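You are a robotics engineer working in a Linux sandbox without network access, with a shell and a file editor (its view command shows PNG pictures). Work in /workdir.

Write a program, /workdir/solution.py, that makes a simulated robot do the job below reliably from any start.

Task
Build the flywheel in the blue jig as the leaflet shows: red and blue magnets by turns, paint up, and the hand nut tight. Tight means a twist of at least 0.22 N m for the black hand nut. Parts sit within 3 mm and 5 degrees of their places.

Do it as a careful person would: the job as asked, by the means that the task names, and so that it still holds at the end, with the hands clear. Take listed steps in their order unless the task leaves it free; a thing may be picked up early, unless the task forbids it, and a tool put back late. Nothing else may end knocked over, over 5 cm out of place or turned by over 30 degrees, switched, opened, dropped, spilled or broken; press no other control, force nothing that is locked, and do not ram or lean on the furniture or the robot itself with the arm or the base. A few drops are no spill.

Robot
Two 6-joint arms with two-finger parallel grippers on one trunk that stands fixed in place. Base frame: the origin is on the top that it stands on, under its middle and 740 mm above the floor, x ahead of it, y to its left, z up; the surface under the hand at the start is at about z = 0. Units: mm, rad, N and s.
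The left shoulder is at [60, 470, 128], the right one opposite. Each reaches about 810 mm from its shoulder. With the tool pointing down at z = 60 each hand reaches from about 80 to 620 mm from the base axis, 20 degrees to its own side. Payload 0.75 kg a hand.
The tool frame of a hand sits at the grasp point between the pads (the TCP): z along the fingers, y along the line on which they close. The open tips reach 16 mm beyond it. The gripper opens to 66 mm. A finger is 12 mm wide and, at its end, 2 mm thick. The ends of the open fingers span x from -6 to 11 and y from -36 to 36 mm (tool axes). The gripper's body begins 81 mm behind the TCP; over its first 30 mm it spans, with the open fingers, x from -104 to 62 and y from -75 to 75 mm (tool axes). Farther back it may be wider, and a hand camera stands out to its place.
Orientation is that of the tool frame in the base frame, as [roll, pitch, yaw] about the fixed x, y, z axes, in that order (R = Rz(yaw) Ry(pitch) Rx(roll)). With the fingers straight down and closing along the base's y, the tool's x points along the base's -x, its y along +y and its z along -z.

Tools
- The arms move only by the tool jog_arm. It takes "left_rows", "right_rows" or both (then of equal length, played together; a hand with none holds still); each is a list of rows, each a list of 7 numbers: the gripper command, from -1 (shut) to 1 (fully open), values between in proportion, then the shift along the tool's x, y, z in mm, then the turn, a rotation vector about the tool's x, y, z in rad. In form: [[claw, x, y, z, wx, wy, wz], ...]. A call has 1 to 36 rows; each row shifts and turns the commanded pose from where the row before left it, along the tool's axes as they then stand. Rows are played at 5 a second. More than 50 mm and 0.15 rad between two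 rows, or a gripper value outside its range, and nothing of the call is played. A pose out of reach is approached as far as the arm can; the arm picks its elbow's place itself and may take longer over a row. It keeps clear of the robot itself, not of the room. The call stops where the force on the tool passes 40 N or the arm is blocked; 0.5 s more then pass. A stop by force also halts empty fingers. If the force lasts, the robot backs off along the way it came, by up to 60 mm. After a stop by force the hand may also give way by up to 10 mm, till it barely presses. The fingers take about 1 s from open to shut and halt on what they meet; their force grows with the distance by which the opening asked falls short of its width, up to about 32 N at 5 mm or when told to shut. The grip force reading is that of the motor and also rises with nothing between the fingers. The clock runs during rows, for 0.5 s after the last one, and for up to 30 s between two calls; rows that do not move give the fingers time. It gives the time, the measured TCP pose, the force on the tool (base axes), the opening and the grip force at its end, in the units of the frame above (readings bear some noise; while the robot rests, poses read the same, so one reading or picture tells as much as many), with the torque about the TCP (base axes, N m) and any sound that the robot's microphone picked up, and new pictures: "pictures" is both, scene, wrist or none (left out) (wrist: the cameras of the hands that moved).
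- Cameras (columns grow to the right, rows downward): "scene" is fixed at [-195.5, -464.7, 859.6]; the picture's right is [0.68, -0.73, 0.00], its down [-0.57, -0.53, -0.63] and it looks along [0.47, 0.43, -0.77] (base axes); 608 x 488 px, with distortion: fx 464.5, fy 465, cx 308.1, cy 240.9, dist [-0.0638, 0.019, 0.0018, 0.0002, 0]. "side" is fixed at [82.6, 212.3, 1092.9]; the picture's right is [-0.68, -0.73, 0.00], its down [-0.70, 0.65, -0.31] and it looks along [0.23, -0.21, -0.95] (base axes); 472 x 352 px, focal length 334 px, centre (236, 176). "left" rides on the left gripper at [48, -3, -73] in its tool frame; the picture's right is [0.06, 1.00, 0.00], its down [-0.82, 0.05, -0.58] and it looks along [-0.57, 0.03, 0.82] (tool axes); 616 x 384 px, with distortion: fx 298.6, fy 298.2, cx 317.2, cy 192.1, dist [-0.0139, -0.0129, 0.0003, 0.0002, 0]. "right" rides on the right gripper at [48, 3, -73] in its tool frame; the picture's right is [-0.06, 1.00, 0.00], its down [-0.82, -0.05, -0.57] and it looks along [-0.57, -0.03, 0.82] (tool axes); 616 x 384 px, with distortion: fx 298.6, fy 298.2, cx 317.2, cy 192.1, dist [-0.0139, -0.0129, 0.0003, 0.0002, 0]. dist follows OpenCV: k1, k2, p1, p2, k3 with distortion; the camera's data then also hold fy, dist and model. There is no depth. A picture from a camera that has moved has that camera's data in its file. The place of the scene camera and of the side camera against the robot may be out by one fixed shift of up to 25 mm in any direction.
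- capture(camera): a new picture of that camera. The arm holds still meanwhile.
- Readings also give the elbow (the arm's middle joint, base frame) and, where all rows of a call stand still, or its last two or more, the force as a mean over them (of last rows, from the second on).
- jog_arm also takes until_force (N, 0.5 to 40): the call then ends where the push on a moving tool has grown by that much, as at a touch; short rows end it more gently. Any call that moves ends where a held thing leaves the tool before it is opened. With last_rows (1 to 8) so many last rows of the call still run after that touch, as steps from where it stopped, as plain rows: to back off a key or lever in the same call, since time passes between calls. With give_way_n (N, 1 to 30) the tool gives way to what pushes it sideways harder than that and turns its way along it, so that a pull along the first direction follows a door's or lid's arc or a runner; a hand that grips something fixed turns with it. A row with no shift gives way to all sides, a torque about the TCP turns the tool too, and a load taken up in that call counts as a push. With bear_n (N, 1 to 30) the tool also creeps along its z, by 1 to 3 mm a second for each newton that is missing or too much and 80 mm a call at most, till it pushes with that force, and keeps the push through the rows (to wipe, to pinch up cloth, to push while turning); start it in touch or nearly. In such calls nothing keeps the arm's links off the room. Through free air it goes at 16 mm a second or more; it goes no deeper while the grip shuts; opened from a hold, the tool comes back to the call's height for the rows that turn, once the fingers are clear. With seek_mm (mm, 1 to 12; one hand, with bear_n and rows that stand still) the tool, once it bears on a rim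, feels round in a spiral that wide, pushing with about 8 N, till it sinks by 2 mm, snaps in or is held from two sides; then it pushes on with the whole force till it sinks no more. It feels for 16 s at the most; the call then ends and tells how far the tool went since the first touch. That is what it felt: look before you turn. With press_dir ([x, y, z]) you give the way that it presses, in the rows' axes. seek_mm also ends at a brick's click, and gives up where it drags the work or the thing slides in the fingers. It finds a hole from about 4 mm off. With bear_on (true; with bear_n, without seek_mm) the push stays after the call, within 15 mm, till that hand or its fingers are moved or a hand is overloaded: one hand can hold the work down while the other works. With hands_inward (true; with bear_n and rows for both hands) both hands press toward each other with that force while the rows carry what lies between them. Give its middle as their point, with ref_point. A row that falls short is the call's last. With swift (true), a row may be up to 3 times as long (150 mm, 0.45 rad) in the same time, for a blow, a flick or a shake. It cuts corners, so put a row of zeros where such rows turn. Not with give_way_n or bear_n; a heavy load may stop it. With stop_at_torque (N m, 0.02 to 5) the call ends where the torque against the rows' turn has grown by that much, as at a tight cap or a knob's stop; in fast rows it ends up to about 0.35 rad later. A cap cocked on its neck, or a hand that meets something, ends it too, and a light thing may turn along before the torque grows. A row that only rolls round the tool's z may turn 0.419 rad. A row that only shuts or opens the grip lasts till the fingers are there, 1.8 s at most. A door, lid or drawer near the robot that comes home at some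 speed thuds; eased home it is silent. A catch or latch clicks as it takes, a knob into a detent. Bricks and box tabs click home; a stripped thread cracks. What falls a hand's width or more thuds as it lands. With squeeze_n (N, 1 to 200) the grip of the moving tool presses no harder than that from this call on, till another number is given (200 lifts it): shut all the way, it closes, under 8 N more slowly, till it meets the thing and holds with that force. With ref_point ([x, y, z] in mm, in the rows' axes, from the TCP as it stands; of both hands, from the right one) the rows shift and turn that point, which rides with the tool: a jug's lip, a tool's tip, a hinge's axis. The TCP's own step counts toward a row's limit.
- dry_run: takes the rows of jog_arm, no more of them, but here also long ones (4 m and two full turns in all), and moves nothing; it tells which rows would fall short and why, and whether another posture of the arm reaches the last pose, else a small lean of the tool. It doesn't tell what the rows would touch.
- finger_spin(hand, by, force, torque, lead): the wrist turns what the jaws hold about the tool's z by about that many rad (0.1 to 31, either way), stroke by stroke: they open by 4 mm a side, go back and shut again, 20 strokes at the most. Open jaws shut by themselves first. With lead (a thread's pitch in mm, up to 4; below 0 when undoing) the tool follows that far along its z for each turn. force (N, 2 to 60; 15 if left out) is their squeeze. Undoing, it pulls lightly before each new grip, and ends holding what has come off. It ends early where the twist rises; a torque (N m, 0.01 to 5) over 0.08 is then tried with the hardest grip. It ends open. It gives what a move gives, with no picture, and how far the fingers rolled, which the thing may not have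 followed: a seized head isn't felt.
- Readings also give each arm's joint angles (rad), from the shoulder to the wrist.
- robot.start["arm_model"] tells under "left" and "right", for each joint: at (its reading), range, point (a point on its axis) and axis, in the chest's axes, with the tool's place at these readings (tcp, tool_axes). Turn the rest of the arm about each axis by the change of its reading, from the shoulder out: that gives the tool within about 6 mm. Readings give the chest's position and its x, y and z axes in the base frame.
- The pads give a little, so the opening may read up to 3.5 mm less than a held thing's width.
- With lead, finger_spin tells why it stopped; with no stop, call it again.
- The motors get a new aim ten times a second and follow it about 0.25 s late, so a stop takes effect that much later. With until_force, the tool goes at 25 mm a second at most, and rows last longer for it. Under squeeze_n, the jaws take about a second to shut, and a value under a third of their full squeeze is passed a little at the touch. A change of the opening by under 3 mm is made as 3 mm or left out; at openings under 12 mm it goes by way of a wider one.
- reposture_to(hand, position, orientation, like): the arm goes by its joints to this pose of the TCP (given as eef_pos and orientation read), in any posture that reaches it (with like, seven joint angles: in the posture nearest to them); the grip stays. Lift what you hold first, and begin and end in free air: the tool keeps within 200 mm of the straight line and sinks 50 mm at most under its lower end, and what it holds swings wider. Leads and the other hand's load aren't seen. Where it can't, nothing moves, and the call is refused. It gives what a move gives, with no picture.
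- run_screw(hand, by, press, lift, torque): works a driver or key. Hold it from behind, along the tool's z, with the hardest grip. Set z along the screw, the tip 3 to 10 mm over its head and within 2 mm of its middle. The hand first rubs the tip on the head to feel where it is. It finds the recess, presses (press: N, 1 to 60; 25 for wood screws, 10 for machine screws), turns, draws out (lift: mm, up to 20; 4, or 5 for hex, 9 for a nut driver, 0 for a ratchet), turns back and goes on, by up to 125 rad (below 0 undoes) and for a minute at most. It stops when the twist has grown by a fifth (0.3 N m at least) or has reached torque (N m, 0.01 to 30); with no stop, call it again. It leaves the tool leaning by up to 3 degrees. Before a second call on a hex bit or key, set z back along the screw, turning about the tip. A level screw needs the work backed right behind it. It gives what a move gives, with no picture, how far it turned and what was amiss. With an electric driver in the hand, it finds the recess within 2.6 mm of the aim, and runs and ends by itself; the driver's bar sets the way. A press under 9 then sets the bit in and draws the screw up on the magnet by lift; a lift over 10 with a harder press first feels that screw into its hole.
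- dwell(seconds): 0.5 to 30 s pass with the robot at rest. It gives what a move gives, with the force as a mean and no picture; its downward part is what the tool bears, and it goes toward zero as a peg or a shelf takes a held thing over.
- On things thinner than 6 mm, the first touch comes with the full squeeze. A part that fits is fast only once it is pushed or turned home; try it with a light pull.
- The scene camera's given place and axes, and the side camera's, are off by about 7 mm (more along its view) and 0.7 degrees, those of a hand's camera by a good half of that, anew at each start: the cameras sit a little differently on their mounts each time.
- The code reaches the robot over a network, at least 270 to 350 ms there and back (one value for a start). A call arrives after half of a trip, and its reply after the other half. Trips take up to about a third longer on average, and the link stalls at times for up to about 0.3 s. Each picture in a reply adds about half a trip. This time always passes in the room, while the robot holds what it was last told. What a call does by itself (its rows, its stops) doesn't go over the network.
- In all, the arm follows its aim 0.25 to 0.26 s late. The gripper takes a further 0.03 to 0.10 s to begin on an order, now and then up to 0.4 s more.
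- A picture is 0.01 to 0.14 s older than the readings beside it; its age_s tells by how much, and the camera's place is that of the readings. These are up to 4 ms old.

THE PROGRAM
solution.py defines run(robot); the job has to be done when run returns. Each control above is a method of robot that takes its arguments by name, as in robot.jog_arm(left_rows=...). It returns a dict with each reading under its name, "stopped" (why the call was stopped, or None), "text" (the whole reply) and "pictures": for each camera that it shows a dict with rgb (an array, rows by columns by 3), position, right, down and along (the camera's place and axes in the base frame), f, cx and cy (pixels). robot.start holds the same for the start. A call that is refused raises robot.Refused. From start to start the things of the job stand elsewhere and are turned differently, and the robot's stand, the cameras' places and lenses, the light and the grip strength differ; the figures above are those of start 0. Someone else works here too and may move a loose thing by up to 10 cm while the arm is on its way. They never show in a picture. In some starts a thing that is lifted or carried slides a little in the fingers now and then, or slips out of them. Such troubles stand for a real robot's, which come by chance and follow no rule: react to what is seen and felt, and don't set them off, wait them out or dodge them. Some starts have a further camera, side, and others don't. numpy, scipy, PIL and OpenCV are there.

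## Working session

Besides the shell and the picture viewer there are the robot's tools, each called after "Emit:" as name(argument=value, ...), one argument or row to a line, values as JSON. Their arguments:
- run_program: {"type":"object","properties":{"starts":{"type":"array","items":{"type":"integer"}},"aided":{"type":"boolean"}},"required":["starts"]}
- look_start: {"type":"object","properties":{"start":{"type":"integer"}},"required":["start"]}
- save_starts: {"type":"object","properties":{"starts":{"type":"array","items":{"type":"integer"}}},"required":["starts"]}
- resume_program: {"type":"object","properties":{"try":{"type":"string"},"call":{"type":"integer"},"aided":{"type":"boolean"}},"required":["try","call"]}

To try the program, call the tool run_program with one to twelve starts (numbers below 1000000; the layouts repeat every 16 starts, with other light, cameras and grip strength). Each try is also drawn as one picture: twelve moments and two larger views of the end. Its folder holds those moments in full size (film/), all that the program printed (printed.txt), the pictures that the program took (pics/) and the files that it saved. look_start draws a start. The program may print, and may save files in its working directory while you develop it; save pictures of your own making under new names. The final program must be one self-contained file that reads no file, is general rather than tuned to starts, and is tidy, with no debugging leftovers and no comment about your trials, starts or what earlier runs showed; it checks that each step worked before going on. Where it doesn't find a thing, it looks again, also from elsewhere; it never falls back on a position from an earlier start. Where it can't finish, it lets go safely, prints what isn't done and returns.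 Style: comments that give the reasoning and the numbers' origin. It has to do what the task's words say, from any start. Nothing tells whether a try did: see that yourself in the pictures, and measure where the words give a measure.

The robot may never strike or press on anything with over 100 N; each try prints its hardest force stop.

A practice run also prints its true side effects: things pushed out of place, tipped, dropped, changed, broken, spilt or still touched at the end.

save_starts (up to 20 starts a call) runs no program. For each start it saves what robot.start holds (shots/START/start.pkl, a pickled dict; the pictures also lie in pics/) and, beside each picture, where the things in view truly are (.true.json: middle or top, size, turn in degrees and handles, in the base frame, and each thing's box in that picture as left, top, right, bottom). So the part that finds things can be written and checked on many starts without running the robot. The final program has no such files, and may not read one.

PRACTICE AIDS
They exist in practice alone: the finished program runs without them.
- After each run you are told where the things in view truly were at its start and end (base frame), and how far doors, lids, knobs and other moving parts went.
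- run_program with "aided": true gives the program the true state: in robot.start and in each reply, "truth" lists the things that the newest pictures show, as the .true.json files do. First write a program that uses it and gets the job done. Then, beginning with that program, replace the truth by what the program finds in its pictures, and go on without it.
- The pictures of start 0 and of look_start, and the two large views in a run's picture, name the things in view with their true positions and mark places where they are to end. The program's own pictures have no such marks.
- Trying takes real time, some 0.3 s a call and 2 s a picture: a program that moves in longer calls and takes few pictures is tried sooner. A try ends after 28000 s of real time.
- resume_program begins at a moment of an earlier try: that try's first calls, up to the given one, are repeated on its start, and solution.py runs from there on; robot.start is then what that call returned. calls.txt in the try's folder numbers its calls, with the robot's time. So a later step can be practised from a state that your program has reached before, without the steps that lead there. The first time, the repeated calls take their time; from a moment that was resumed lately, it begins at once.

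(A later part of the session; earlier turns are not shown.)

```bash
cd /workdir; cat src/a_geometry.py src/b_shapes.py
```

```text
"""Builds the flywheel in the blue jig.

The arms are soft and their readings are degrees off, while the parts fit with
under half a millimetre of play. So everything is measured with the hand
cameras, by fitting edge models of the parts, and the same fits calibrate the
arms as the work goes on. Each part is found, looked at, gripped, measured in
the fingers, set in, and checked in its seat before the next is begun.

Units are mm and rad. A pose is a 4 x 4 matrix; most functions take stacks.
"""
from dataclasses import dataclass
from functools import cached_property

import cv2
import numpy as np
from scipy.linalg import block_diag
from scipy.spatial.transform import Rotation

DEG = np.pi / 180
UP = np.array([0., 0., 1.])


# ---------------------------------------------------------------- geometry

def rot(axis, angle):
    """Turn about the x (0), y (1) or z (2) axis."""
    angle = np.asarray(angle, float)
    M = np.tile(np.eye(4), angle.shape + (1, 1))
    i, j = (axis + 1) % 3, (axis + 2) % 3
    M[..., i, i] = M[..., j, j] = np.cos(angle)
    M[..., j, i] = np.sin(angle)
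    M[..., i, j] = -M[..., j, i]
    return M


def shift(x=0., y=0., z=0.):
    p = np.stack(np.broadcast_arrays(x, y, z), -1)
    M = np.tile(np.eye(4), p.shape[:-1] + (1, 1))
    M[..., :3, 3] = p
    return M


def inverse(M):
    out = M.copy()
    out[..., :3, :3] = M[..., :3, :3].swapaxes(-1, -2)
    out[..., :3, 3:] = -out[..., :3, :3] @ M[..., :3, 3:]
    return out


def apply(M, points):
    """Points (3 or n x 3) carried by a pose or by each of a stack of poses."""
    points = np.asarray(points, float)
    if points.ndim == 1:
        return M[..., :3, :3] @ points + M[..., :3, 3]
    return points @ M[..., :3, :3].swapaxes(-1, -2) + M[..., None, :3, 3]


def norm(v):
    return np.linalg.norm(v, axis=-1)


def unit(v):
    return v / (norm(v)[..., None] + 1e-12)


def nudged(M, d, about=(0, 0, 0)):
    """M shifted by d[:3] and turned by d[3:], in outer axes, about its own point `about`."""
    out = np.eye(4)
    out[:3, :3] = Rotation.from_rotvec(d[3:]).as_matrix() @ M[:3, :3]
    out[:3, 3] = apply(M, about) + d[:3] - out[:3, :3] @ about
    return out


def difference(A, B, about=(0, 0, 0)):
    """The nudge that takes A to B."""
    turn = Rotation.from_matrix(B[..., :3, :3] @ A[..., :3, :3].swapaxes(-1, -2))
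    return np.concatenate([apply(B, about) - apply(A, about), turn.as_rotvec()], -1)


def tilt(M):
    return np.arccos(np.clip(M[..., 2, 2], -1, 1))


def heading(M):
    """Turn about the vertical of a pose that is roughly upright."""
    return np.arctan2(M[..., 1, 0] - M[..., 0, 1], M[..., 0, 0] + M[..., 1, 1])


def wrapped(angle, period=2 * np.pi):
    return (angle + period / 2) % period - period / 2


def spread(across, along, lean, turn):
    """Standard deviations of a pose: across and along z (mm), lean and turn about z (degrees)."""
    return np.array([across, across, along, lean * DEG, lean * DEG, turn * DEG], float)


def grid(*axes):
    return np.stack(np.meshgrid(*axes, indexing="ij"), -1).reshape(-1, len(axes))


def downward(yaw, pitch):
    """Tool turned fingers down; with yaw 0 its camera looks ahead, and pitch lifts the tips ahead."""
    return rot(2, yaw) @ rot(1, np.pi - np.asarray(pitch))


# -------------------------------------------------------------- kinematics
# Link lengths and joint ranges are those of robot.start["arm_model"].

SIDE = {"left": 1, "right": -1}
SHOULDER = {hand: np.array([60., 470. * side, 128.]) for hand, side in SIDE.items()}
AXES = (2, 1, 1, 2, 1, 2)
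LINKS = shift(*np.array([[0, 0, 0], [0, 0, 0], [59.55, 0, 300], [0, 0, 200], [0, 0, 100], [0, 0, 200]]).T)
UPPER_ARM, ELBOW_OFFSET = np.hypot(59.55, 300), np.arctan2(59.55, 300)
FOREARM, HAND_LENGTH = 300., 200.
# The wrist's pitch is kept positive and off its singularity, so that there is one posture per pose.
JOINT_LOW = np.array([-3.054, -1.815, ELBOW_OFFSET + .1, -1.9, .15, -3.054])
JOINT_HIGH = np.array([3.054, 1.222, 3.107, 1.9, 2.199, 3.054])


def joint_frames(hand, q):
    """The frame of each joint, from the shoulder out. The last is the tool's."""
    M, frames = shift(*SHOULDER[hand]), []
    for j in range(6):
        M = M @ LINKS[j] @ rot(AXES[j], q[..., j])
        frames.append(M)
    return np.stack(frames, -3)


def forward(hand, q):
    return joint_frames(hand, q)[..., 5, :, :]


def two_links(r, z):
    """Shoulder and elbow angles, elbow up, for a wrist r out and z up from the shoulder."""
    bend = np.arccos(np.clip((r * r + z * z - UPPER_ARM ** 2 - FOREARM ** 2) / (2 * UPPER_ARM * FOREARM), -1, 1))
    lead = np.arctan2(FOREARM * np.sin(bend), UPPER_ARM + FOREARM * np.cos(bend))
    return np.arctan2(r, z) - lead - ELBOW_OFFSET, bend + ELBOW_OFFSET


def solve_joints(hand, M):
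    wrist = M[..., :3, 3] - HAND_LENGTH * M[..., :3, 2] - SHOULDER[hand]
    q1 = np.arctan2(wrist[..., 1], wrist[..., 0])
    q2, q3 = two_links(norm(wrist[..., :2]), wrist[..., 2])
    W = rot(1, -q2 - q3) @ rot(2, -q1) @ M
    return np.stack([q1, q2, q3, np.arctan2(W[..., 1, 2], W[..., 0, 2]), tilt(W),
                     np.arctan2(W[..., 2, 1], -W[..., 2, 0])], -1)


def joint_margin(q):
    """How far the joints are from their limits; negative where the pose is out of reach."""
    return np.minimum(q - JOINT_LOW, JOINT_HIGH - q).min(-1)


def to_polar(q):
    """Joints as wrist bearing, radius and height plus three hand angles. Moves that are
    straight in these keep the hand upright and in reach, and never wind the wrist."""
    upper, fore = q[..., 1] + ELBOW_OFFSET, q[..., 1] + q[..., 2]
    return np.stack([q[..., 0], UPPER_ARM * np.sin(upper) + FOREARM * np.sin(fore),
                     UPPER_ARM * np.cos(upper) + FOREARM * np.cos(fore),
                     q[..., 3], fore + q[..., 4], q[..., 5]], -1)


def from_polar(c):
    q2, q3 = two_links(c[..., 1], c[..., 2])
    return np.stack([c[..., 0], q2, q3, c[..., 3], c[..., 4] - q2 - q3, c[..., 5]], -1)


# Rough masses (kg) of such an arm's links, each with its joint and its middle in that joint's frame.
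MASSES = ((1, (30, 0, 206), .8), (2, (0, 0, 105), .32), (3, (0, 0, 50), .41),
          (4, (0, 0, 40), .11), (5, (-15, 0, -115), .75))


def joint_axes(frames):
    return np.stack([frames[..., j, :3, AXES[j]] for j in range(6)], -2)


def weight_torques(hand, q):
    """What the arm's own weight puts on each joint, in N m. Sag and friction grow with it."""
    frames = joint_frames(hand, q)
    axes, torques = joint_axes(frames), np.zeros(q.shape)
    for link, middle, mass in MASSES:
        lever = apply(frames[..., link, :, :], middle)[..., None, :] - frames[..., :3, 3]
        turning = lever[..., 0] * axes[..., 1] - lever[..., 1] * axes[..., 0]
        torques += 9.81e-3 * mass * turning * (np.arange(6) <= link)
    return torques


# ------------------------------------------------------------------ shapes
# All sizes were measured by fitting these models to close-ups from several sides.
# A part's origin is the middle of its underside, as it sits in the flywheel.

ANY_RADIUS = (0, 0, -1e4, 1e4)


def tube(r0, r1, z0, z1, x=0., y=0., cuts=()):
    """A solid is up to six planes (normal, offset) and a ring (middle, inner and outer radius)."""
    return [(0, 0, -1, -z0), (0, 0, 1, z1), *cuts], (x, y, r0 or -1e4, r1)


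def block(x0, x1, y0, y1, z0, z1, place=np.eye(4)):
    normals = np.vstack([-np.eye(3), np.eye(3)]) @ place[:3, :3].T
    return np.c_[normals, np.array([-x0, -y0, -z0, x1, y1, z1]) + normals @ place[:3, 3]], ANY_RADIUS


def arc(r, z, x=0., y=0., span=(0, 2 * np.pi), step=3.):
    """Edges are rows of a point and the edge's direction there."""
    n = max(3, round(r * (span[1] - span[0]) / step))
    a = span[0] + (span[1] - span[0]) * (np.arange(n) + .5) / n
    return np.c_[x + r * np.cos(a), y + r * np.sin(a), np.full(n, z), -np.sin(a), np.cos(a), np.zeros(n)]


def line(a, b, step=3.):
    a, b = np.array(a, float), np.array(b, float)
    n = max(2, round(norm(b - a) / step))
    return np.c_[a + np.outer((np.arange(n) + .5) / n, b - a), np.tile(unit(b - a), (n, 1))]


def rectangle(x0, x1, y0, y1, z, step=4.):
    corners = [(x0, y0, z), (x1, y0, z), (x1, y1, z), (x0, y1, z)]
    return np.vstack([line(corners[i - 1], corners[i], step) for i in range(4)])


def carried(M, edges):
    return np.c_[apply(M, edges[:, :3]), edges[:, 3:] @ M[:3, :3].T]


def repeated(edges, n, first=0.):
    return np.vstack([carried(rot(2, first + 2 * np.pi * k / n), edges) for k in range(n)])


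class Shape:
    """Solids (for hiding and for collisions), sharp edges, barrels (r, z0, z1) whose outline
    depends on the eye, and spots of known colour on the surface."""

    def __init__(self, solids, edges=(), barrels=(), spots=None):
        self.planes = np.tile([0, 0, 1, 1e4], (len(solids), 6, 1))
        for planes, (given, _) in zip(self.planes, solids):
            planes[:len(given)] = np.array(given) / norm(np.array(given)[:, :3])[:, None]
        self.rings = np.array([ring for _, ring in solids], float)
        self.edges = np.vstack([np.zeros((0, 6)), *edges])
        self.barrels, self.spots = barrels, {c: np.array(p, float)[:, :3] for c, p in (spots or {}).items()}
        points = self.edges[:, :3] if len(self.edges) else np.zeros((1, 3))
        self.corners, self.middle = points, (points.min(0) + points.max(0)) / 2
        self.radius = norm(points - self.middle).max() if len(self.edges) else np.inf

    @cached_property
    def bound(self):
        """The radius of a ball about the middle that holds all of it."""
        return max(self.radius, norm(self.corners - self.middle).max())

    def outline(self, eye):
        edges = [self.edges]
        for r, z0, z1 in self.barrels:
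            half = np.arccos(min(r / (norm(eye[:2]) + 1e-9), 1))
            if half > .3:
                side = line((r, 0, z0), (r, 0, z1), max(1.2, r / 12))
                edges += [carried(rot(2, np.arctan2(eye[1], eye[0]) + a), side) for a in (-half, half)]
        return np.vstack(edges)

    def distance(self, points):
        """Lower bound on the distance to the shape; negative inside it."""
        flat = points.reshape(-1, 3)
        best = np.full(len(flat), np.inf)
        for planes, (x, y, r0, r1) in zip(self.planes, self.rings):
            d = (planes[:, :3] @ flat.T - planes[:, 3:]).max(0)
            r = np.hypot(flat[:, 0] - x, flat[:, 1] - y)
            best = np.minimum(best, np.maximum(d, np.maximum(r - r1, r0 - r)))
        return best.reshape(points.shape[:-1])

    def hides(self, points, eye, skin=.12):
        """Whether the shape, less a skin so that it spares its own edges, lies between point and eye."""
        rays = eye - points
        room = self.planes[..., 3:] - skin - self.planes[..., :3] @ points.T
        rate = self.planes[..., :3] @ rays.T + 1e-9
        t = room / rate
        enter = np.maximum(np.where(rate < 0, t, 0).max(1), 0)
        leave = np.minimum(np.where(rate > 0, t, 1).min(1), 1)
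        start = points[:, :2] - self.rings[:, None, :2]
        a, b, c = (rays[:, :2] ** 2).sum(-1) + 1e-9, (start * rays[:, :2]).sum(-1), (start ** 2).sum(-1)
        first, last, least = (np.sqrt(abs(a * t * t + 2 * b * t + c))
                              for t in (enter, leave, np.clip(-b / a, enter, leave)))
        return ((enter < leave) & (least < self.rings[:, 3:] - skin)
                & (np.maximum(first, last) > self.rings[:, 2:3] + skin)).any(0)


def rivet_holes(r, z):
    return repeated(arc(r, z, 27, step=1.8), 6, 30 * DEG)


PLATE_TOP, DISC_TOP, SHAFT_TOP, STUD_TOP = 16., 32., 59., 87.
JIG = Shape(
    [block(-80, 80, -80, 80, 0, PLATE_TOP), tube(0, 59.1, 0, DISC_TOP), tube(0, 12.8, 0, DISC_TOP + 3),
     tube(0, 8.5, 0, SHAFT_TOP - 2), tube(0, 4, 0, STUD_TOP), block(-11.2, 0, -2, 2, 0, DISC_TOP + 21)],
    [rectangle(-79.9, 79.9, -79.9, 79.9, PLATE_TOP, 6), arc(59.1, DISC_TOP, step=4), rivet_holes(3.8, DISC_TOP)],
    spots={"blue": np.vstack([rectangle(-72, 72, -72, 72, PLATE_TOP, 24), repeated(arc(78, PLATE_TOP, span=(.6, 1), step=10), 4)])})
JIG.corners = np.vstack([JIG.corners, grid([-80, 80], [-80, 80], [0]), (0, 0, STUD_TOP)])

CUP = Shape(
    [tube(52.2, 55.5, 0, 32), tube(53.6, 55, 0, 34), tube(13.4, 55.5, 0, 4)],
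    [arc(55.3, 33.3, step=5), arc(55.3, .5, step=6), arc(13.4, 4), rivet_holes(3.4, 4),
     repeated(arc(2.45, 4, 39.2, step=1), 2)],
    [(55.5, 3, 31)], {"brass": np.vstack([arc(20, 4, step=12), arc(46, 4, step=20), arc(55.5, 17, step=20)])})

HUB = Shape(
    [tube(8.83, 36, 0, 5), tube(8.83, 15.45, 0, 24)],
    [arc(36.2, 5, step=4), arc(36.2, 0, step=5), rivet_holes(3.3, 5), arc(15.45, 24),
     arc(8.83, 24, span=(-2.85, 2.85), step=2), line((-8.8, 2.4, 24), (-11.7, 2.4, 24), .7),
     line((-8.8, -2.4, 24), (-11.7, -2.4, 24), .7), line((-11.7, -2.2, 24), (-11.7, 2.2, 24), .7)],
    [(15.45, 8, 23)], {"grey": np.vstack([arc(33, 5, step=14), arc(13.5, 24, step=10)])})

RIVET = Shape(
    [tube(0, 5.5, 17, 21.3), tube(0, 4.8, 17, 22), tube(0, 3, 2.5, 17), tube(0, 1.8, 0, 17)],
    [arc(4.8, 22, step=1.3), arc(5.5, 17, step=1.5), arc(1.8, 0, step=2)],
    [(5.5, 17.3, 21), (3, 3, 17)])

RIB = np.vstack([line((51.5, s, 3), (51.5, s, 21), 4) for s in (-2, 2)]
                + [line((45.5, s, 22), (51.5, s, 22), 1.6) for s in (-2, 2)] + [line((51.5, -1.6, 23), (51.5, 1.6, 23))])
CAGE = Shape(
    [tube(42.6, 44.6, 0, 26), tube(42.6, 51.5, 0, 1.5)]
    + [block(43, 51.5, -2, 2, 0, 22, rot(2, (22.5 + 45 * k) * DEG)) for k in range(8)],
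    [arc(51.5, .7, step=5), arc(44.6, 25.5, step=5), arc(42.6, 0, step=5), repeated(RIB, 8, 22.5 * DEG)],
    spots={"green": np.vstack([arc(42.6, 13, step=16), arc(43.6, 26, step=16), repeated(arc(44.6, 13, span=(-.2, .2)), 8),
                               repeated(line((47, 0, 22), (50, 0, 22)), 8, 22.5 * DEG)])})

# A magnet is an arc of the ring that the eight make; its origin is the arc's middle and x points outward.
POCKET_RADIUS, MAGNET_ANGLE = 48.4, 18.55 * DEG


def magnet_shape(colour):
    a, x = MAGNET_ANGLE, -POCKET_RADIUS
    inner, outer = POCKET_RADIUS - 3, POCKET_RADIUS + 3
    edges = [arc(r, z, x, span=(-a, a), step=2.5) for r in (inner, outer) for z in (0, 11, 24)]
    spots = {colour: [arc(POCKET_RADIUS, 24, x, span=(-.9 * a, .9 * a), step=4)], "black": []}
    for name, z in ((colour, 20), (colour, 15), ("black", 7), ("black", 3)):
        spots[name] += [arc(r, z, x, span=(-.9 * a, .9 * a), step=6) for r in (inner, outer)]
    spots["black"].append(arc(POCKET_RADIUS, 0, x, span=(-.9 * a, .9 * a), step=4))
    for end in (-a, a):
        face = [line((inner, 0, z), (outer, 0, z), 2) for z in (0, 11, 24)]
        face += [line((r, 0, 0), (r, 0, 24), 2.5) for r in (inner, outer)]
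        edges.append(carried(shift(x) @ rot(2, end), np.vstack(face)))
    ends = [(-np.sin(a), s * np.cos(a), 0, POCKET_RADIUS * np.sin(a)) for s in (-1, 1)]
    return Shape([tube(inner, outer, 0, 24, x, cuts=ends)], edges, spots={c: np.vstack(p) for c, p in spots.items()})


LINER = Shape(
    [tube(40, 42, 0, 15), tube(40.4, 47.5, 14.5, 16)],
    [arc(47.5, 15.6, step=4), arc(40.4, 16, step=4), arc(40, 0, step=5), arc(41.6, 0, step=5)], [(42, 3, 13)])

BAR_END = np.arcsin(12 / 50.5)
BAR = Shape(
    [tube(4.4, 50.5, 0, 12, cuts=[(0, -1, 0, 12), (0, 1, 0, 12)])],
    [arc(4.4, z, step=1.5) for z in (0, 12)]
    + [repeated(np.vstack([line((-49, 12, z), (49, 12, z), 4), arc(50.5, z, span=(-BAR_END, BAR_END), step=2)]), 2)
       for z in (0, 12)],
    spots={"orange": np.vstack([rectangle(-45, 45, -8, 8, z, 12) for z in (0, 12)] + [rectangle(-49, 49, -12, 12, 6, 12)])})

# The nut's knob is a disc with six lobes, the first along x, over a brass boss.
NUT_RADIUS = 18.3
NUT = Shape(
    [tube(4.3, 15, 8, 22), tube(4, 8.5, 0, 9)]
    + [block(10, NUT_RADIUS - .3, -4, 4, 8, 22, rot(2, 60 * k * DEG)) for k in range(6)],
    [arc(4.3, 22, step=2), arc(8.5, 0)]
    + [repeated(arc(NUT_RADIUS, z, span=(-13 * DEG, 13 * DEG), step=1.8), 6) for z in (8, 22)]
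    + [repeated(arc(6.55, z, 21.55, span=(130 * DEG, 230 * DEG), step=2), 6, 30 * DEG) for z in (8, 22)],
    spots={"black": np.vstack([arc(8, 22, step=8), arc(13, 22, step=8), arc(13, 8, step=8),
                               repeated(line((NUT_RADIUS, 0, 11), (NUT_RADIUS, 0, 19), 4), 6)])})


def rack_shape(half_x, half_y, top, openings):
    """A tray with a flange at each end that is screwed down in its corners."""
    ends = half_x + 17.7
    shape = Shape([block(-half_x, half_x, -half_y, half_y, 0, top), block(-ends, ends, -half_y, half_y, 0, FLANGE_TOP)],
                  [rectangle(-half_x, half_x, -half_y, half_y, top, 6), rectangle(-ends, ends, -half_y, half_y, FLANGE_TOP, 8),
                   *openings])
    shape.screws = np.c_[grid([9.5 - ends, ends - 9.5], [9 - half_y, half_y - 9]), np.full(4, FLANGE_TOP + 1)]
    return shape


FLANGE_TOP = 5.5
SLOTS, SOCKETS = grid([-63, -21, 21, 63], [-28, 28]), grid([-40, 0, 40], [-18, 18])
MAGNET_RACK = rack_shape(75, 52, 15, [rectangle(x - 4.5, x + 4.5, y - 17.1, y + 17.1, 15, 5) for x, y in SLOTS])
RIVET_RACK = rack_shape(52.1, 30, 15, [arc(3.2, 15, x, y, step=1.8) for x, y in SOCKETS])


def leaflet_shape(lean=30 * DEG, half=210., height=310.):
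    """The board on its wedge; the origin is the middle of its foot, x points away from the reader.
    Its marks are the frame, the panels' lines and the dark blue jigs in the last two panels."""
    board = rot(1, lean)

    def strokes(*corners):
        return carried(board, np.vstack([line((0, *a), (0, *b), 7) for a, b in zip(corners, corners[1:])]))

    edges = [strokes((half, 185), (half, 0), (-half, 0), (-half, 185)), strokes((-5.4, 36), (-68.7, 13.4), (-96.5, 60)),
             strokes((-118, 11.4), (-186.7, 11.4), (-186.7, 80), (-118, 80), (-118, 11.4))]
    edges += [strokes((y, 7), (y, 181)) for y in (-101, 0, 101)] + [strokes((-202, z), (202, z)) for z in (94, 181)]
    blue = np.vstack([grid([0], [-124, -181], [18, 31, 60, 74]), [(0, -20, 37), (0, -64, 22), (0, -78, 41), (0, -88, 57)]])
    wedge = [(0, 0, -1, 0), (0, 0, 1, height * np.cos(lean)), (1, 0, 0, 190), (0, 1, 0, half), (0, -1, 0, half),
             (-np.cos(lean), 0, np.sin(lean), 0)]
    shape = Shape([(wedge, ANY_RADIUS)], edges, spots={"blue": apply(board, blue)})
    shape.corners = np.vstack([apply(board, grid([0], [-half, half], [0, height])), grid([190], [-half, half], [0])])
    return shape


LEAFLET = leaflet_shape()

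# Fingers, in the tool frame: where the pads end, and how the faces slope back from there.
TIP, PAD_NEAR, PAD_FAR, TIP_THICKNESS = 14.6, 9.1, -.9, 1.63
NEAR_SLOPE, FAR_SLOPE, OUTER_SLOPE, INNER_SLOPE = .197, .36, .457, .1
PAD_MIDDLE = (PAD_NEAR + PAD_FAR) / 2
FULL_OPENING = 66.


def finger_point(opening, side, near, outer, back):
    """A point `back` mm from the tip; `near` (the camera's side) and `outer` run from 0 to 1 across the blade."""
    x = near * (PAD_NEAR + NEAR_SLOPE * back) + (1 - near) * (PAD_FAR - FAR_SLOPE * back)
    y = outer * (TIP_THICKNESS + OUTER_SLOPE * back) + (1 - outer) * INNER_SLOPE * back
    return np.stack([x, side * (opening / 2 - .12 + y), TIP - back], -1)


def finger_shape(opening):
    solids, edges, y = [], [], opening / 2 - .12
    for s in (-1, 1):
        solids.append(([(0, 0, 1, TIP), (0, 0, -1, 66), (1, 0, NEAR_SLOPE, PAD_NEAR + NEAR_SLOPE * TIP),
                        (-1, 0, FAR_SLOPE, FAR_SLOPE * TIP - PAD_FAR), (0, -s, -INNER_SLOPE, -y - INNER_SLOPE * TIP),
                        (0, s, OUTER_SLOPE, y + TIP_THICKNESS + OUTER_SLOPE * TIP)], ANY_RADIUS))
        solids.append(block(-40, 27.5, *sorted((s * (y + 5), s * (y + 60))), -66, -36))  # the finger's root
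        edges += [line(finger_point(opening, s, 0, 0, 0), finger_point(opening, s, 1, 0, 0), 1),
                  line(finger_point(opening, s, 0, 0, 0), finger_point(opening, s, 0, 0, 45), 2),
                  line(finger_point(opening, s, 1, 1, 0), finger_point(opening, s, 1, 1, 35), 2)]
    return Shape(solids, edges)


def finger_hulls(opening):
    """Corners of convex bodies round what the camera sees of the fingers: a blade and a root each."""
    for side in (-1, 1):
        yield finger_point(opening, side, *grid([0, 1], [0, 1], [0, 66]).T)
        yield np.vstack([grid([-30, 27.5], side * (opening / 2 + np.array([8, 60])), [-55, -36]),
                         [finger_point(opening, side, near, 1, 28) for near in (0, 1)]])


def hand_points(opening):
    """Points all over the hand, for collisions. The body's size is that of the robot's description."""
    backs = [0, 2.5, 5, 8, 12, 16, 21, 27, 34, 42, 52, 66]
    blades = finger_point(opening, *grid([-1, 1], [0, .33, .67, 1], [0, 1], backs).T)
    roots = grid([-40, -18, 5, 27.5], np.outer([-1, 1], opening / 2 + np.array([6, 24, 42])).ravel(), [-36, -58])
    body = grid(np.linspace(-104, 62, 8), np.linspace(-75, 75, 7), [-81, -115])
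    housings = np.vstack([grid([-135, -80], [-25, 25], [-112, -150]), grid([35, 66], [-22, 22], [-62])])
    wrist = grid([-45, 0, 45], [-45, 0, 45], [-160, -200, -240])
    return np.vstack([blades, roots, body, housings, wrist])
```

```bash
cd /workdir; cat src/c_vision.py
```

```text
# ------------------------------------------------------------------ vision

DIRECTIONS = 8
# Hue (degrees: middle, half width), least saturation, and brightness (least, most) relative to the table.
COLOURS = {"red": (0, 11, .5, .15, 9), "orange": (22, 11, .6, .2, 9), "brass": (47, 14, .35, .2, 9),
           "green": (140, 30, .3, .12, 9), "blue": (218, 22, .27, .14, 9),
           "cream": (58, 25, .1, .6, 1.5), "black": (0, 360, -1, -1, .33), "grey": (0, 360, -1, .08, .72)}
# How far (px) from the model an edge is looked for, round by round.
FINE, COARSE = (2.5, 2, 1.5, 1.2, 1, .8, .8), (6, 5, 4, 3, 2.5, 2, 1.5, 1.2, 1, .8, .8)


def sample(image, uv):
    """The image's values at pixel positions of any shape, interpolated; 0 outside it."""
    flat = uv.reshape(-1, 2).astype(np.float32)
    rows = np.vstack([flat, np.zeros((256 - len(flat) % 256, 2), np.float32)]).reshape(-1, 256, 2)
    values = cv2.remap(image, rows, None, cv2.INTER_LINEAR).reshape(rows.shape[0] * 256, -1)
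    return values[:len(flat)].reshape(uv.shape[:-1] + image.shape[2:])


def step_up(value, at, width):
    return np.clip((value - at) / width + .5, 0, 1)


class Picture:
    """One picture with its lens, and what is worked out from it. `pose` is the camera's, and
    `free` marks the pixels that the fingers don't cover."""

    def __init__(self, data):
        self.rgb = data["rgb"]
        self.focal = np.array([data["f"], data.get("fy", data["f"])], float)
        self.centre = np.array([data["cx"], data["cy"]], float)
        self.lens = np.array(data.get("dist", np.zeros(5)), float)
        self.pose = shift(*data["position"])
        self.pose[:3, :3] = Rotation.from_matrix(np.array([data["right"], data["down"], data["along"]]).T).as_matrix()
        self.free = np.ones(self.rgb.shape[:2], np.uint8)
        self.maps = {}

    def forget(self):
        """Drops what is quickly worked out again, to save memory."""
        self.maps = {}
        for name in ("gradients", "hsv"):
            self.__dict__.pop(name, None)

    def pixels(self, points):
        """Where points given in the camera's frame show."""
        x = points[..., :2] / np.maximum(points[..., 2:], 1)
        r2, k = np.minimum((x * x).sum(-1, keepdims=True), 2.5), self.lens
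        x = x * (1 + k[0] * r2 + k[1] * r2 * r2) + 2 * x[..., :1] * x[..., 1:] * k[[2, 3]] + (r2 + 2 * x * x) * k[[3, 2]]
        return x * self.focal + self.centre

    def project(self, points):
        return self.pixels(apply(inverse(self.pose), points))

    def rays(self, uv):
        """Lines of sight in the camera's frame, scaled to depth 1."""
        x = ((np.asarray(uv, float) - self.centre) / self.focal).reshape(-1, 1, 2)
        x = cv2.undistortPoints(x, np.eye(3), self.lens).reshape(np.shape(uv))
        return np.concatenate([x, np.ones(x.shape[:-1] + (1,))], -1)

    def ground(self, uv, z):
        """Where the lines of sight through these pixels meet the height z."""
        rays = self.rays(uv) @ self.pose[:3, :3].T
        return self.pose[:3, 3] + rays * (z - self.pose[2, 3]) / np.minimum(rays[..., 2:], -1e-3)

    def inside(self, uv, border=3):
        return ((uv > border) & (uv < np.array(self.rgb.shape[1::-1]) - 1 - border)).all(-1)

    def sees(self, points):
        uv = self.project(points)
        return self.inside(uv) & (sample(self.free, uv) > 0)

    def cover(self, corners, mask=None, grow=2):
        """Clears the mask (by default `free`) over the convex body with these corners, given in the camera's frame."""
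        corners = corners[corners[:, 2] > 8]
        if len(corners) > 2:
            hull = cv2.convexHull(np.clip(self.pixels(corners), -5e3, 5e3).round().astype(np.int32))
            cv2.fillConvexPoly(self.free if mask is None else mask, hull, 0)
            cv2.polylines(self.free if mask is None else mask, [hull], True, 0, 2 * grow + 1)

    @cached_property
    def gradients(self):
        """Colour gradients (x, y) at a fine and a coarse scale. Shadows and stains are as steep
        at both, true edges only at the fine one."""
        image = self.rgb.astype(np.float32)
        blurred = [cv2.GaussianBlur(image, (0, 0), sigma) for sigma in (.6, 2.5)]
        return [[cv2.Sobel(b, -1, dx, 1 - dx, scale=1 / 8) for dx in (1, 0)] for b in blurred]

    @cached_property
    def faintest(self):
        """The gradient that counts as half an edge: a little over the grain of this camera."""
        grain = np.median(abs(self.gradients[0][0][::4, ::4] - self.gradients[1][0][::4, ::4]))
        return max(.7, 2.2 * grain)

    @cached_property
    def edge_maps(self):
        """For each direction of the normal, how surely (0 to 255) a sharp edge runs within a pixel."""
        strengths = []
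        x, y = np.meshgrid(np.arange(-3., 4), np.arange(-3., 4))
        mean = np.full((1, 3), 1 / 3)
        for a in np.arange(DIRECTIONS) * np.pi / DIRECTIONS:
            c, s = np.cos(a), np.sin(a)
            along = np.exp(-(x * c + y * s) ** 2 / .4 - (y * c - x * s) ** 2 / 4).astype(np.float32)
            fine, coarse = (cv2.addWeighted(gx, c, gy, s, 0) for gx, gy in self.gradients)
            fine = cv2.filter2D(fine, -1, along / along.sum())
            strengths.append([cv2.sqrt(cv2.transform(g * g, mean)) for g in (fine, coarse)])
        strongest = np.max([fine for fine, _ in strengths], 0) + 1e-3
        maps = []
        for fine, coarse in strengths:
            sharp = np.maximum(fine - coarse, 0) ** 2
            aligned = np.square(np.square(np.square(fine / strongest)))
            sure = 255 * aligned * sharp / (sharp + self.faintest ** 2)
            maps.append(cv2.GaussianBlur(cv2.dilate(sure, np.ones((3, 3))) * .6 + sure * .4, (0, 0), .6).astype(np.uint8))
        return np.array(maps)

    @cached_property
    def hsv(self):
        """Hue, saturation and brightness, with the table (the common pale colour) taken as white."""
        some = self.rgb[::6, ::6][self.free[::6, ::6] > 0].astype(np.float32)
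        level = some.max(1)
        pale = some[(some.min(1) > .7 * level) & (level >= np.median(level))]
        white = np.median(pale, 0) if len(pale) > 30 else np.full(3, 170)
        return cv2.cvtColor(cv2.blur(self.rgb, (3, 3)).astype(np.float32) / white.astype(np.float32), cv2.COLOR_RGB2HSV)

    def colour(self, name):
        """How surely (0 to 255) each pixel has that colour."""
        if name not in self.maps:
            middle, half, least, darkest, brightest = COLOURS[name]
            hue, saturation, value = cv2.split(self.hsv)
            sure = (step_up(-abs(wrapped(hue - middle, 360)), -half, 8) * step_up(saturation, least, .15)
                    * step_up(value, darkest, .08) * step_up(-value, -brightest, .15))
            if least < 0:  # the neutral tones; the colour of very dark pixels is mostly grain
                sure *= step_up(-saturation * value, -.13, .08)
            self.maps[name] = (255 * sure).astype(np.uint8)
        return self.maps[name]


class Sighting:
    """A rigid group of shapes in one picture.

    `camera` is the camera's pose in the frame in which poses are given (the table's, or the tool's
    for a held part). `members` are (shape, pose in the group) and `screens` (shape, pose) are things
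    that may hide them. For a held part the fingers are among the screens, as some of it is in front."""

    def __init__(self, picture, camera, members, screens=(), held=False):
        self.picture, self.to_camera, self.eye = picture, inverse(camera), camera[:3, 3]
        self.members = [(members, np.eye(4))] if isinstance(members, Shape) else members
        self.screens, self.held = screens, held
        self.middle = apply(self.members[0][1], self.members[0][0].middle)
        self.radius = self.members[0][0].radius

    def unhidden(self, pose, points):
        """Which of these points of the group show."""
        world = apply(pose, points)
        shown = np.ones(len(points), bool)
        for shape, place in [(s, pose @ p) for s, p in self.members] + list(self.screens):
            back = inverse(place)
            shown &= ~shape.hides(apply(back, world), apply(back, self.eye))
        return shown

    def edges(self, pose):
        eye = apply(inverse(pose), self.eye)
        edges = np.vstack([carried(p, s.outline(apply(inverse(p), eye))) for s, p in self.members])
        end_on = abs((unit(eye - edges[:, :3]) * edges[:, 3:]).sum(1)) > .97
        return edges[self.unhidden(pose, edges[:, :3]) & ~end_on]

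    def spots(self, pose):
        found = []
        for shape, place in self.members:
            for colour, points in shape.spots.items():
                points = apply(place, points)
                found.append((colour, points[self.unhidden(pose, points)]))
        return found

    def drawn(self, pose, edges):
        """Pixel positions and normals of edges."""
        M = self.to_camera @ pose
        uv = self.picture.pixels(apply(M, edges[:, :3]))
        along = unit(self.picture.pixels(apply(M, edges[:, :3] + .1 * edges[:, 3:])) - uv)
        return uv, along[:, ::-1] * (-1, 1)

    def usable(self, uv):
        return self.picture.inside(uv) & (self.held | (sample(self.picture.free, uv) > 0))

    def slide(self, pose, reach):
        """Slides the group's image by up to `reach` mm. Returns the best likeness (0 to 1) and the pose for it."""
        picture, M = self.picture, self.to_camera @ pose
        middle = apply(M, self.middle)
        r = int(np.clip(reach * picture.focal[0] / max(middle[2], 30), 1, 90))
        stride = 1 + r // 24
        uv, normals = self.drawn(pose, self.edges(pose))
        bins = np.round(np.arctan2(normals[:, 1], normals[:, 0]) * DIRECTIONS / np.pi).astype(int) % DIRECTIONS
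        edge_terms = [(picture.edge_maps[k], uv[bins == k]) for k in range(DIRECTIONS)]
        colour_terms = [(picture.colour(c), picture.pixels(apply(M, p))) for c, p in self.spots(pose)]
        likeness = self.mean_of(edge_terms, r, stride)
        if colour_terms:
            likeness = likeness * (.25 + .75 * self.mean_of(colour_terms, r, stride))
        row, column = np.unravel_index(likeness.argmax(), likeness.shape)
        ray = picture.rays(picture.pixels(middle) + stride * np.array([column, row]) - r)
        # A held part keeps its distance from the camera, a resting one its height.
        level = UP if self.held else self.to_camera[:3, 2]
        move = ray * (middle @ level) / (ray @ level + 1e-9) - middle
        return likeness.max(), shift(*self.to_camera[:3, :3].T @ move) @ pose

    def mean_of(self, terms, r, stride):
        """For each shift, the mean of the maps under their points. A point that can't be seen counts
        as a little against, so that a mere corner that happens to fit doesn't win."""
        height, width = self.picture.free.shape
        steps = np.arange(-r, r + 1, stride)
        total, seen, count = np.zeros((2, len(steps), len(steps))), 0, 0
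        total, seen = total
        for image, uv in terms:
            count += len(uv)
            if len(uv):
                u, v = (np.clip(uv[:, i], -999, 1999).round().astype(int)[:, None] + steps for i in (0, 1))
                ok = ((v >= 2) & (v < height - 2))[:, :, None] & ((u >= 2) & (u < width - 2))[:, None, :]
                index = np.clip(v, 0, height - 1)[:, :, None] * width + np.clip(u, 0, width - 1)[:, None, :]
                if not self.held:
                    ok &= self.picture.free.take(index) > 0
                total += (image.take(index) * ok).sum(0) / 255
                seen += ok.sum(0)
        return total / (.75 * seen + .25 * count + 1)

    def search(self, poses, reach, keep=1):
        """The likeliest of the poses, each slid into place, as (likeness, pose), best first.
        The look of a thing changes as it slides, so the better ones are drawn anew and slid again."""
        found = sorted((self.slide(pose, reach) for pose in poses), key=lambda f: -f[0])
        if reach > 4:
            found = sorted((self.slide(pose, 3) for _, pose in found[:max(keep, 8)]), key=lambda f: -f[0])
        return found[:keep]

    def match(self, uv, normals, tolerance):
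        """For each model point, the way along its normal to the likeliest edge, and its weight (0 to 1)."""
        steps = np.arange(-1, 1.01, 1 / round(5 * max(tolerance, 1))) * 2.5 * max(tolerance, 1)
        at = uv[:, None] + normals[:, None] * steps[:, None]
        along = normals[:, None, ::-1] * (-1.2, 1.2)

        def slope(gradient, points):
            return sample(gradient[0], points) * normals[:, None, :1] + sample(gradient[1], points) * normals[:, None, 1:]

        fine = norm(sum(slope(self.picture.gradients[0], at + k * along) for k in (-1, 0, 1))) / 3 ** 1.5
        coarse = norm(slope(self.picture.gradients[1], at)) / 3 ** .5
        before, peak, after = fine[:, :-2], fine[:, 1:-1], fine[:, 2:]
        between = np.clip(.5 * (before - after) / np.minimum(before - 2 * peak + after, -1e-6), -1, 1)
        offsets = steps[1:-1] + between * (steps[1] - steps[0])
        sharp = np.maximum(peak - coarse[:, 1:-1], 0) ** 2
        weights = ((peak >= before) & (peak > after)) * np.exp(-.5 * (offsets / tolerance) ** 2)
        weights *= sharp / (sharp + (1.5 * self.picture.faintest) ** 2)
        best = np.arange(len(uv)), weights.argmax(1)
        return offsets[best], weights[best]

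    def refine(self, pose, sigma, prior=None, tolerances=FINE):
        """Fits the edges, starting at `pose`, while `sigma` holds the group near `prior`."""
        prior = pose if prior is None else prior
        fit, edges = Fit(pose), None
        for i, tolerance in enumerate(tolerances):
            if i % 3 == 0:
                edges = self.edges(pose)
                shown = len(edges)
                edges = edges[self.usable(self.drawn(pose, edges)[0])]
            if len(edges) < 8:
                return Fit(pose)
            uv, normals = self.drawn(pose, edges)
            offsets, weights = self.match(uv, normals, tolerance)
            points = apply(pose, edges[:, :3])
            moved = self.picture.pixels(apply(self.to_camera, points + .01 * np.eye(3)[:, None]))
            by_shift = ((moved - uv) * normals).sum(-1).T / .01
            J = np.c_[by_shift, np.cross(points - apply(pose, self.middle), by_shift)]
            # Neighbouring points share their errors, so each counts as good to no better than the tolerance.
            weighted = J.T * weights / tolerance ** 2
            information, pull = weighted @ J, weighted @ offsets
            step = np.linalg.solve(information + np.diag(sigma ** -2.),
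                                   pull + difference(pose, prior, self.middle) / sigma ** 2)
            pose = nudged(pose, step, self.middle)
            fit = Fit(pose, weights.mean(), len(edges) / shown, information, pull - information @ step)
        return fit


class Fit:
    """A fitted pose; the share of the edges in view that were found (`support`), and the share of the
    edges that were in view (`seen`). `information` and `pull` keep what the picture alone says."""

    def __init__(self, pose, support=0., seen=0., information=None, pull=None):
        self.pose, self.support, self.seen = pose, support, seen
        self.information, self.pull = information, pull
```

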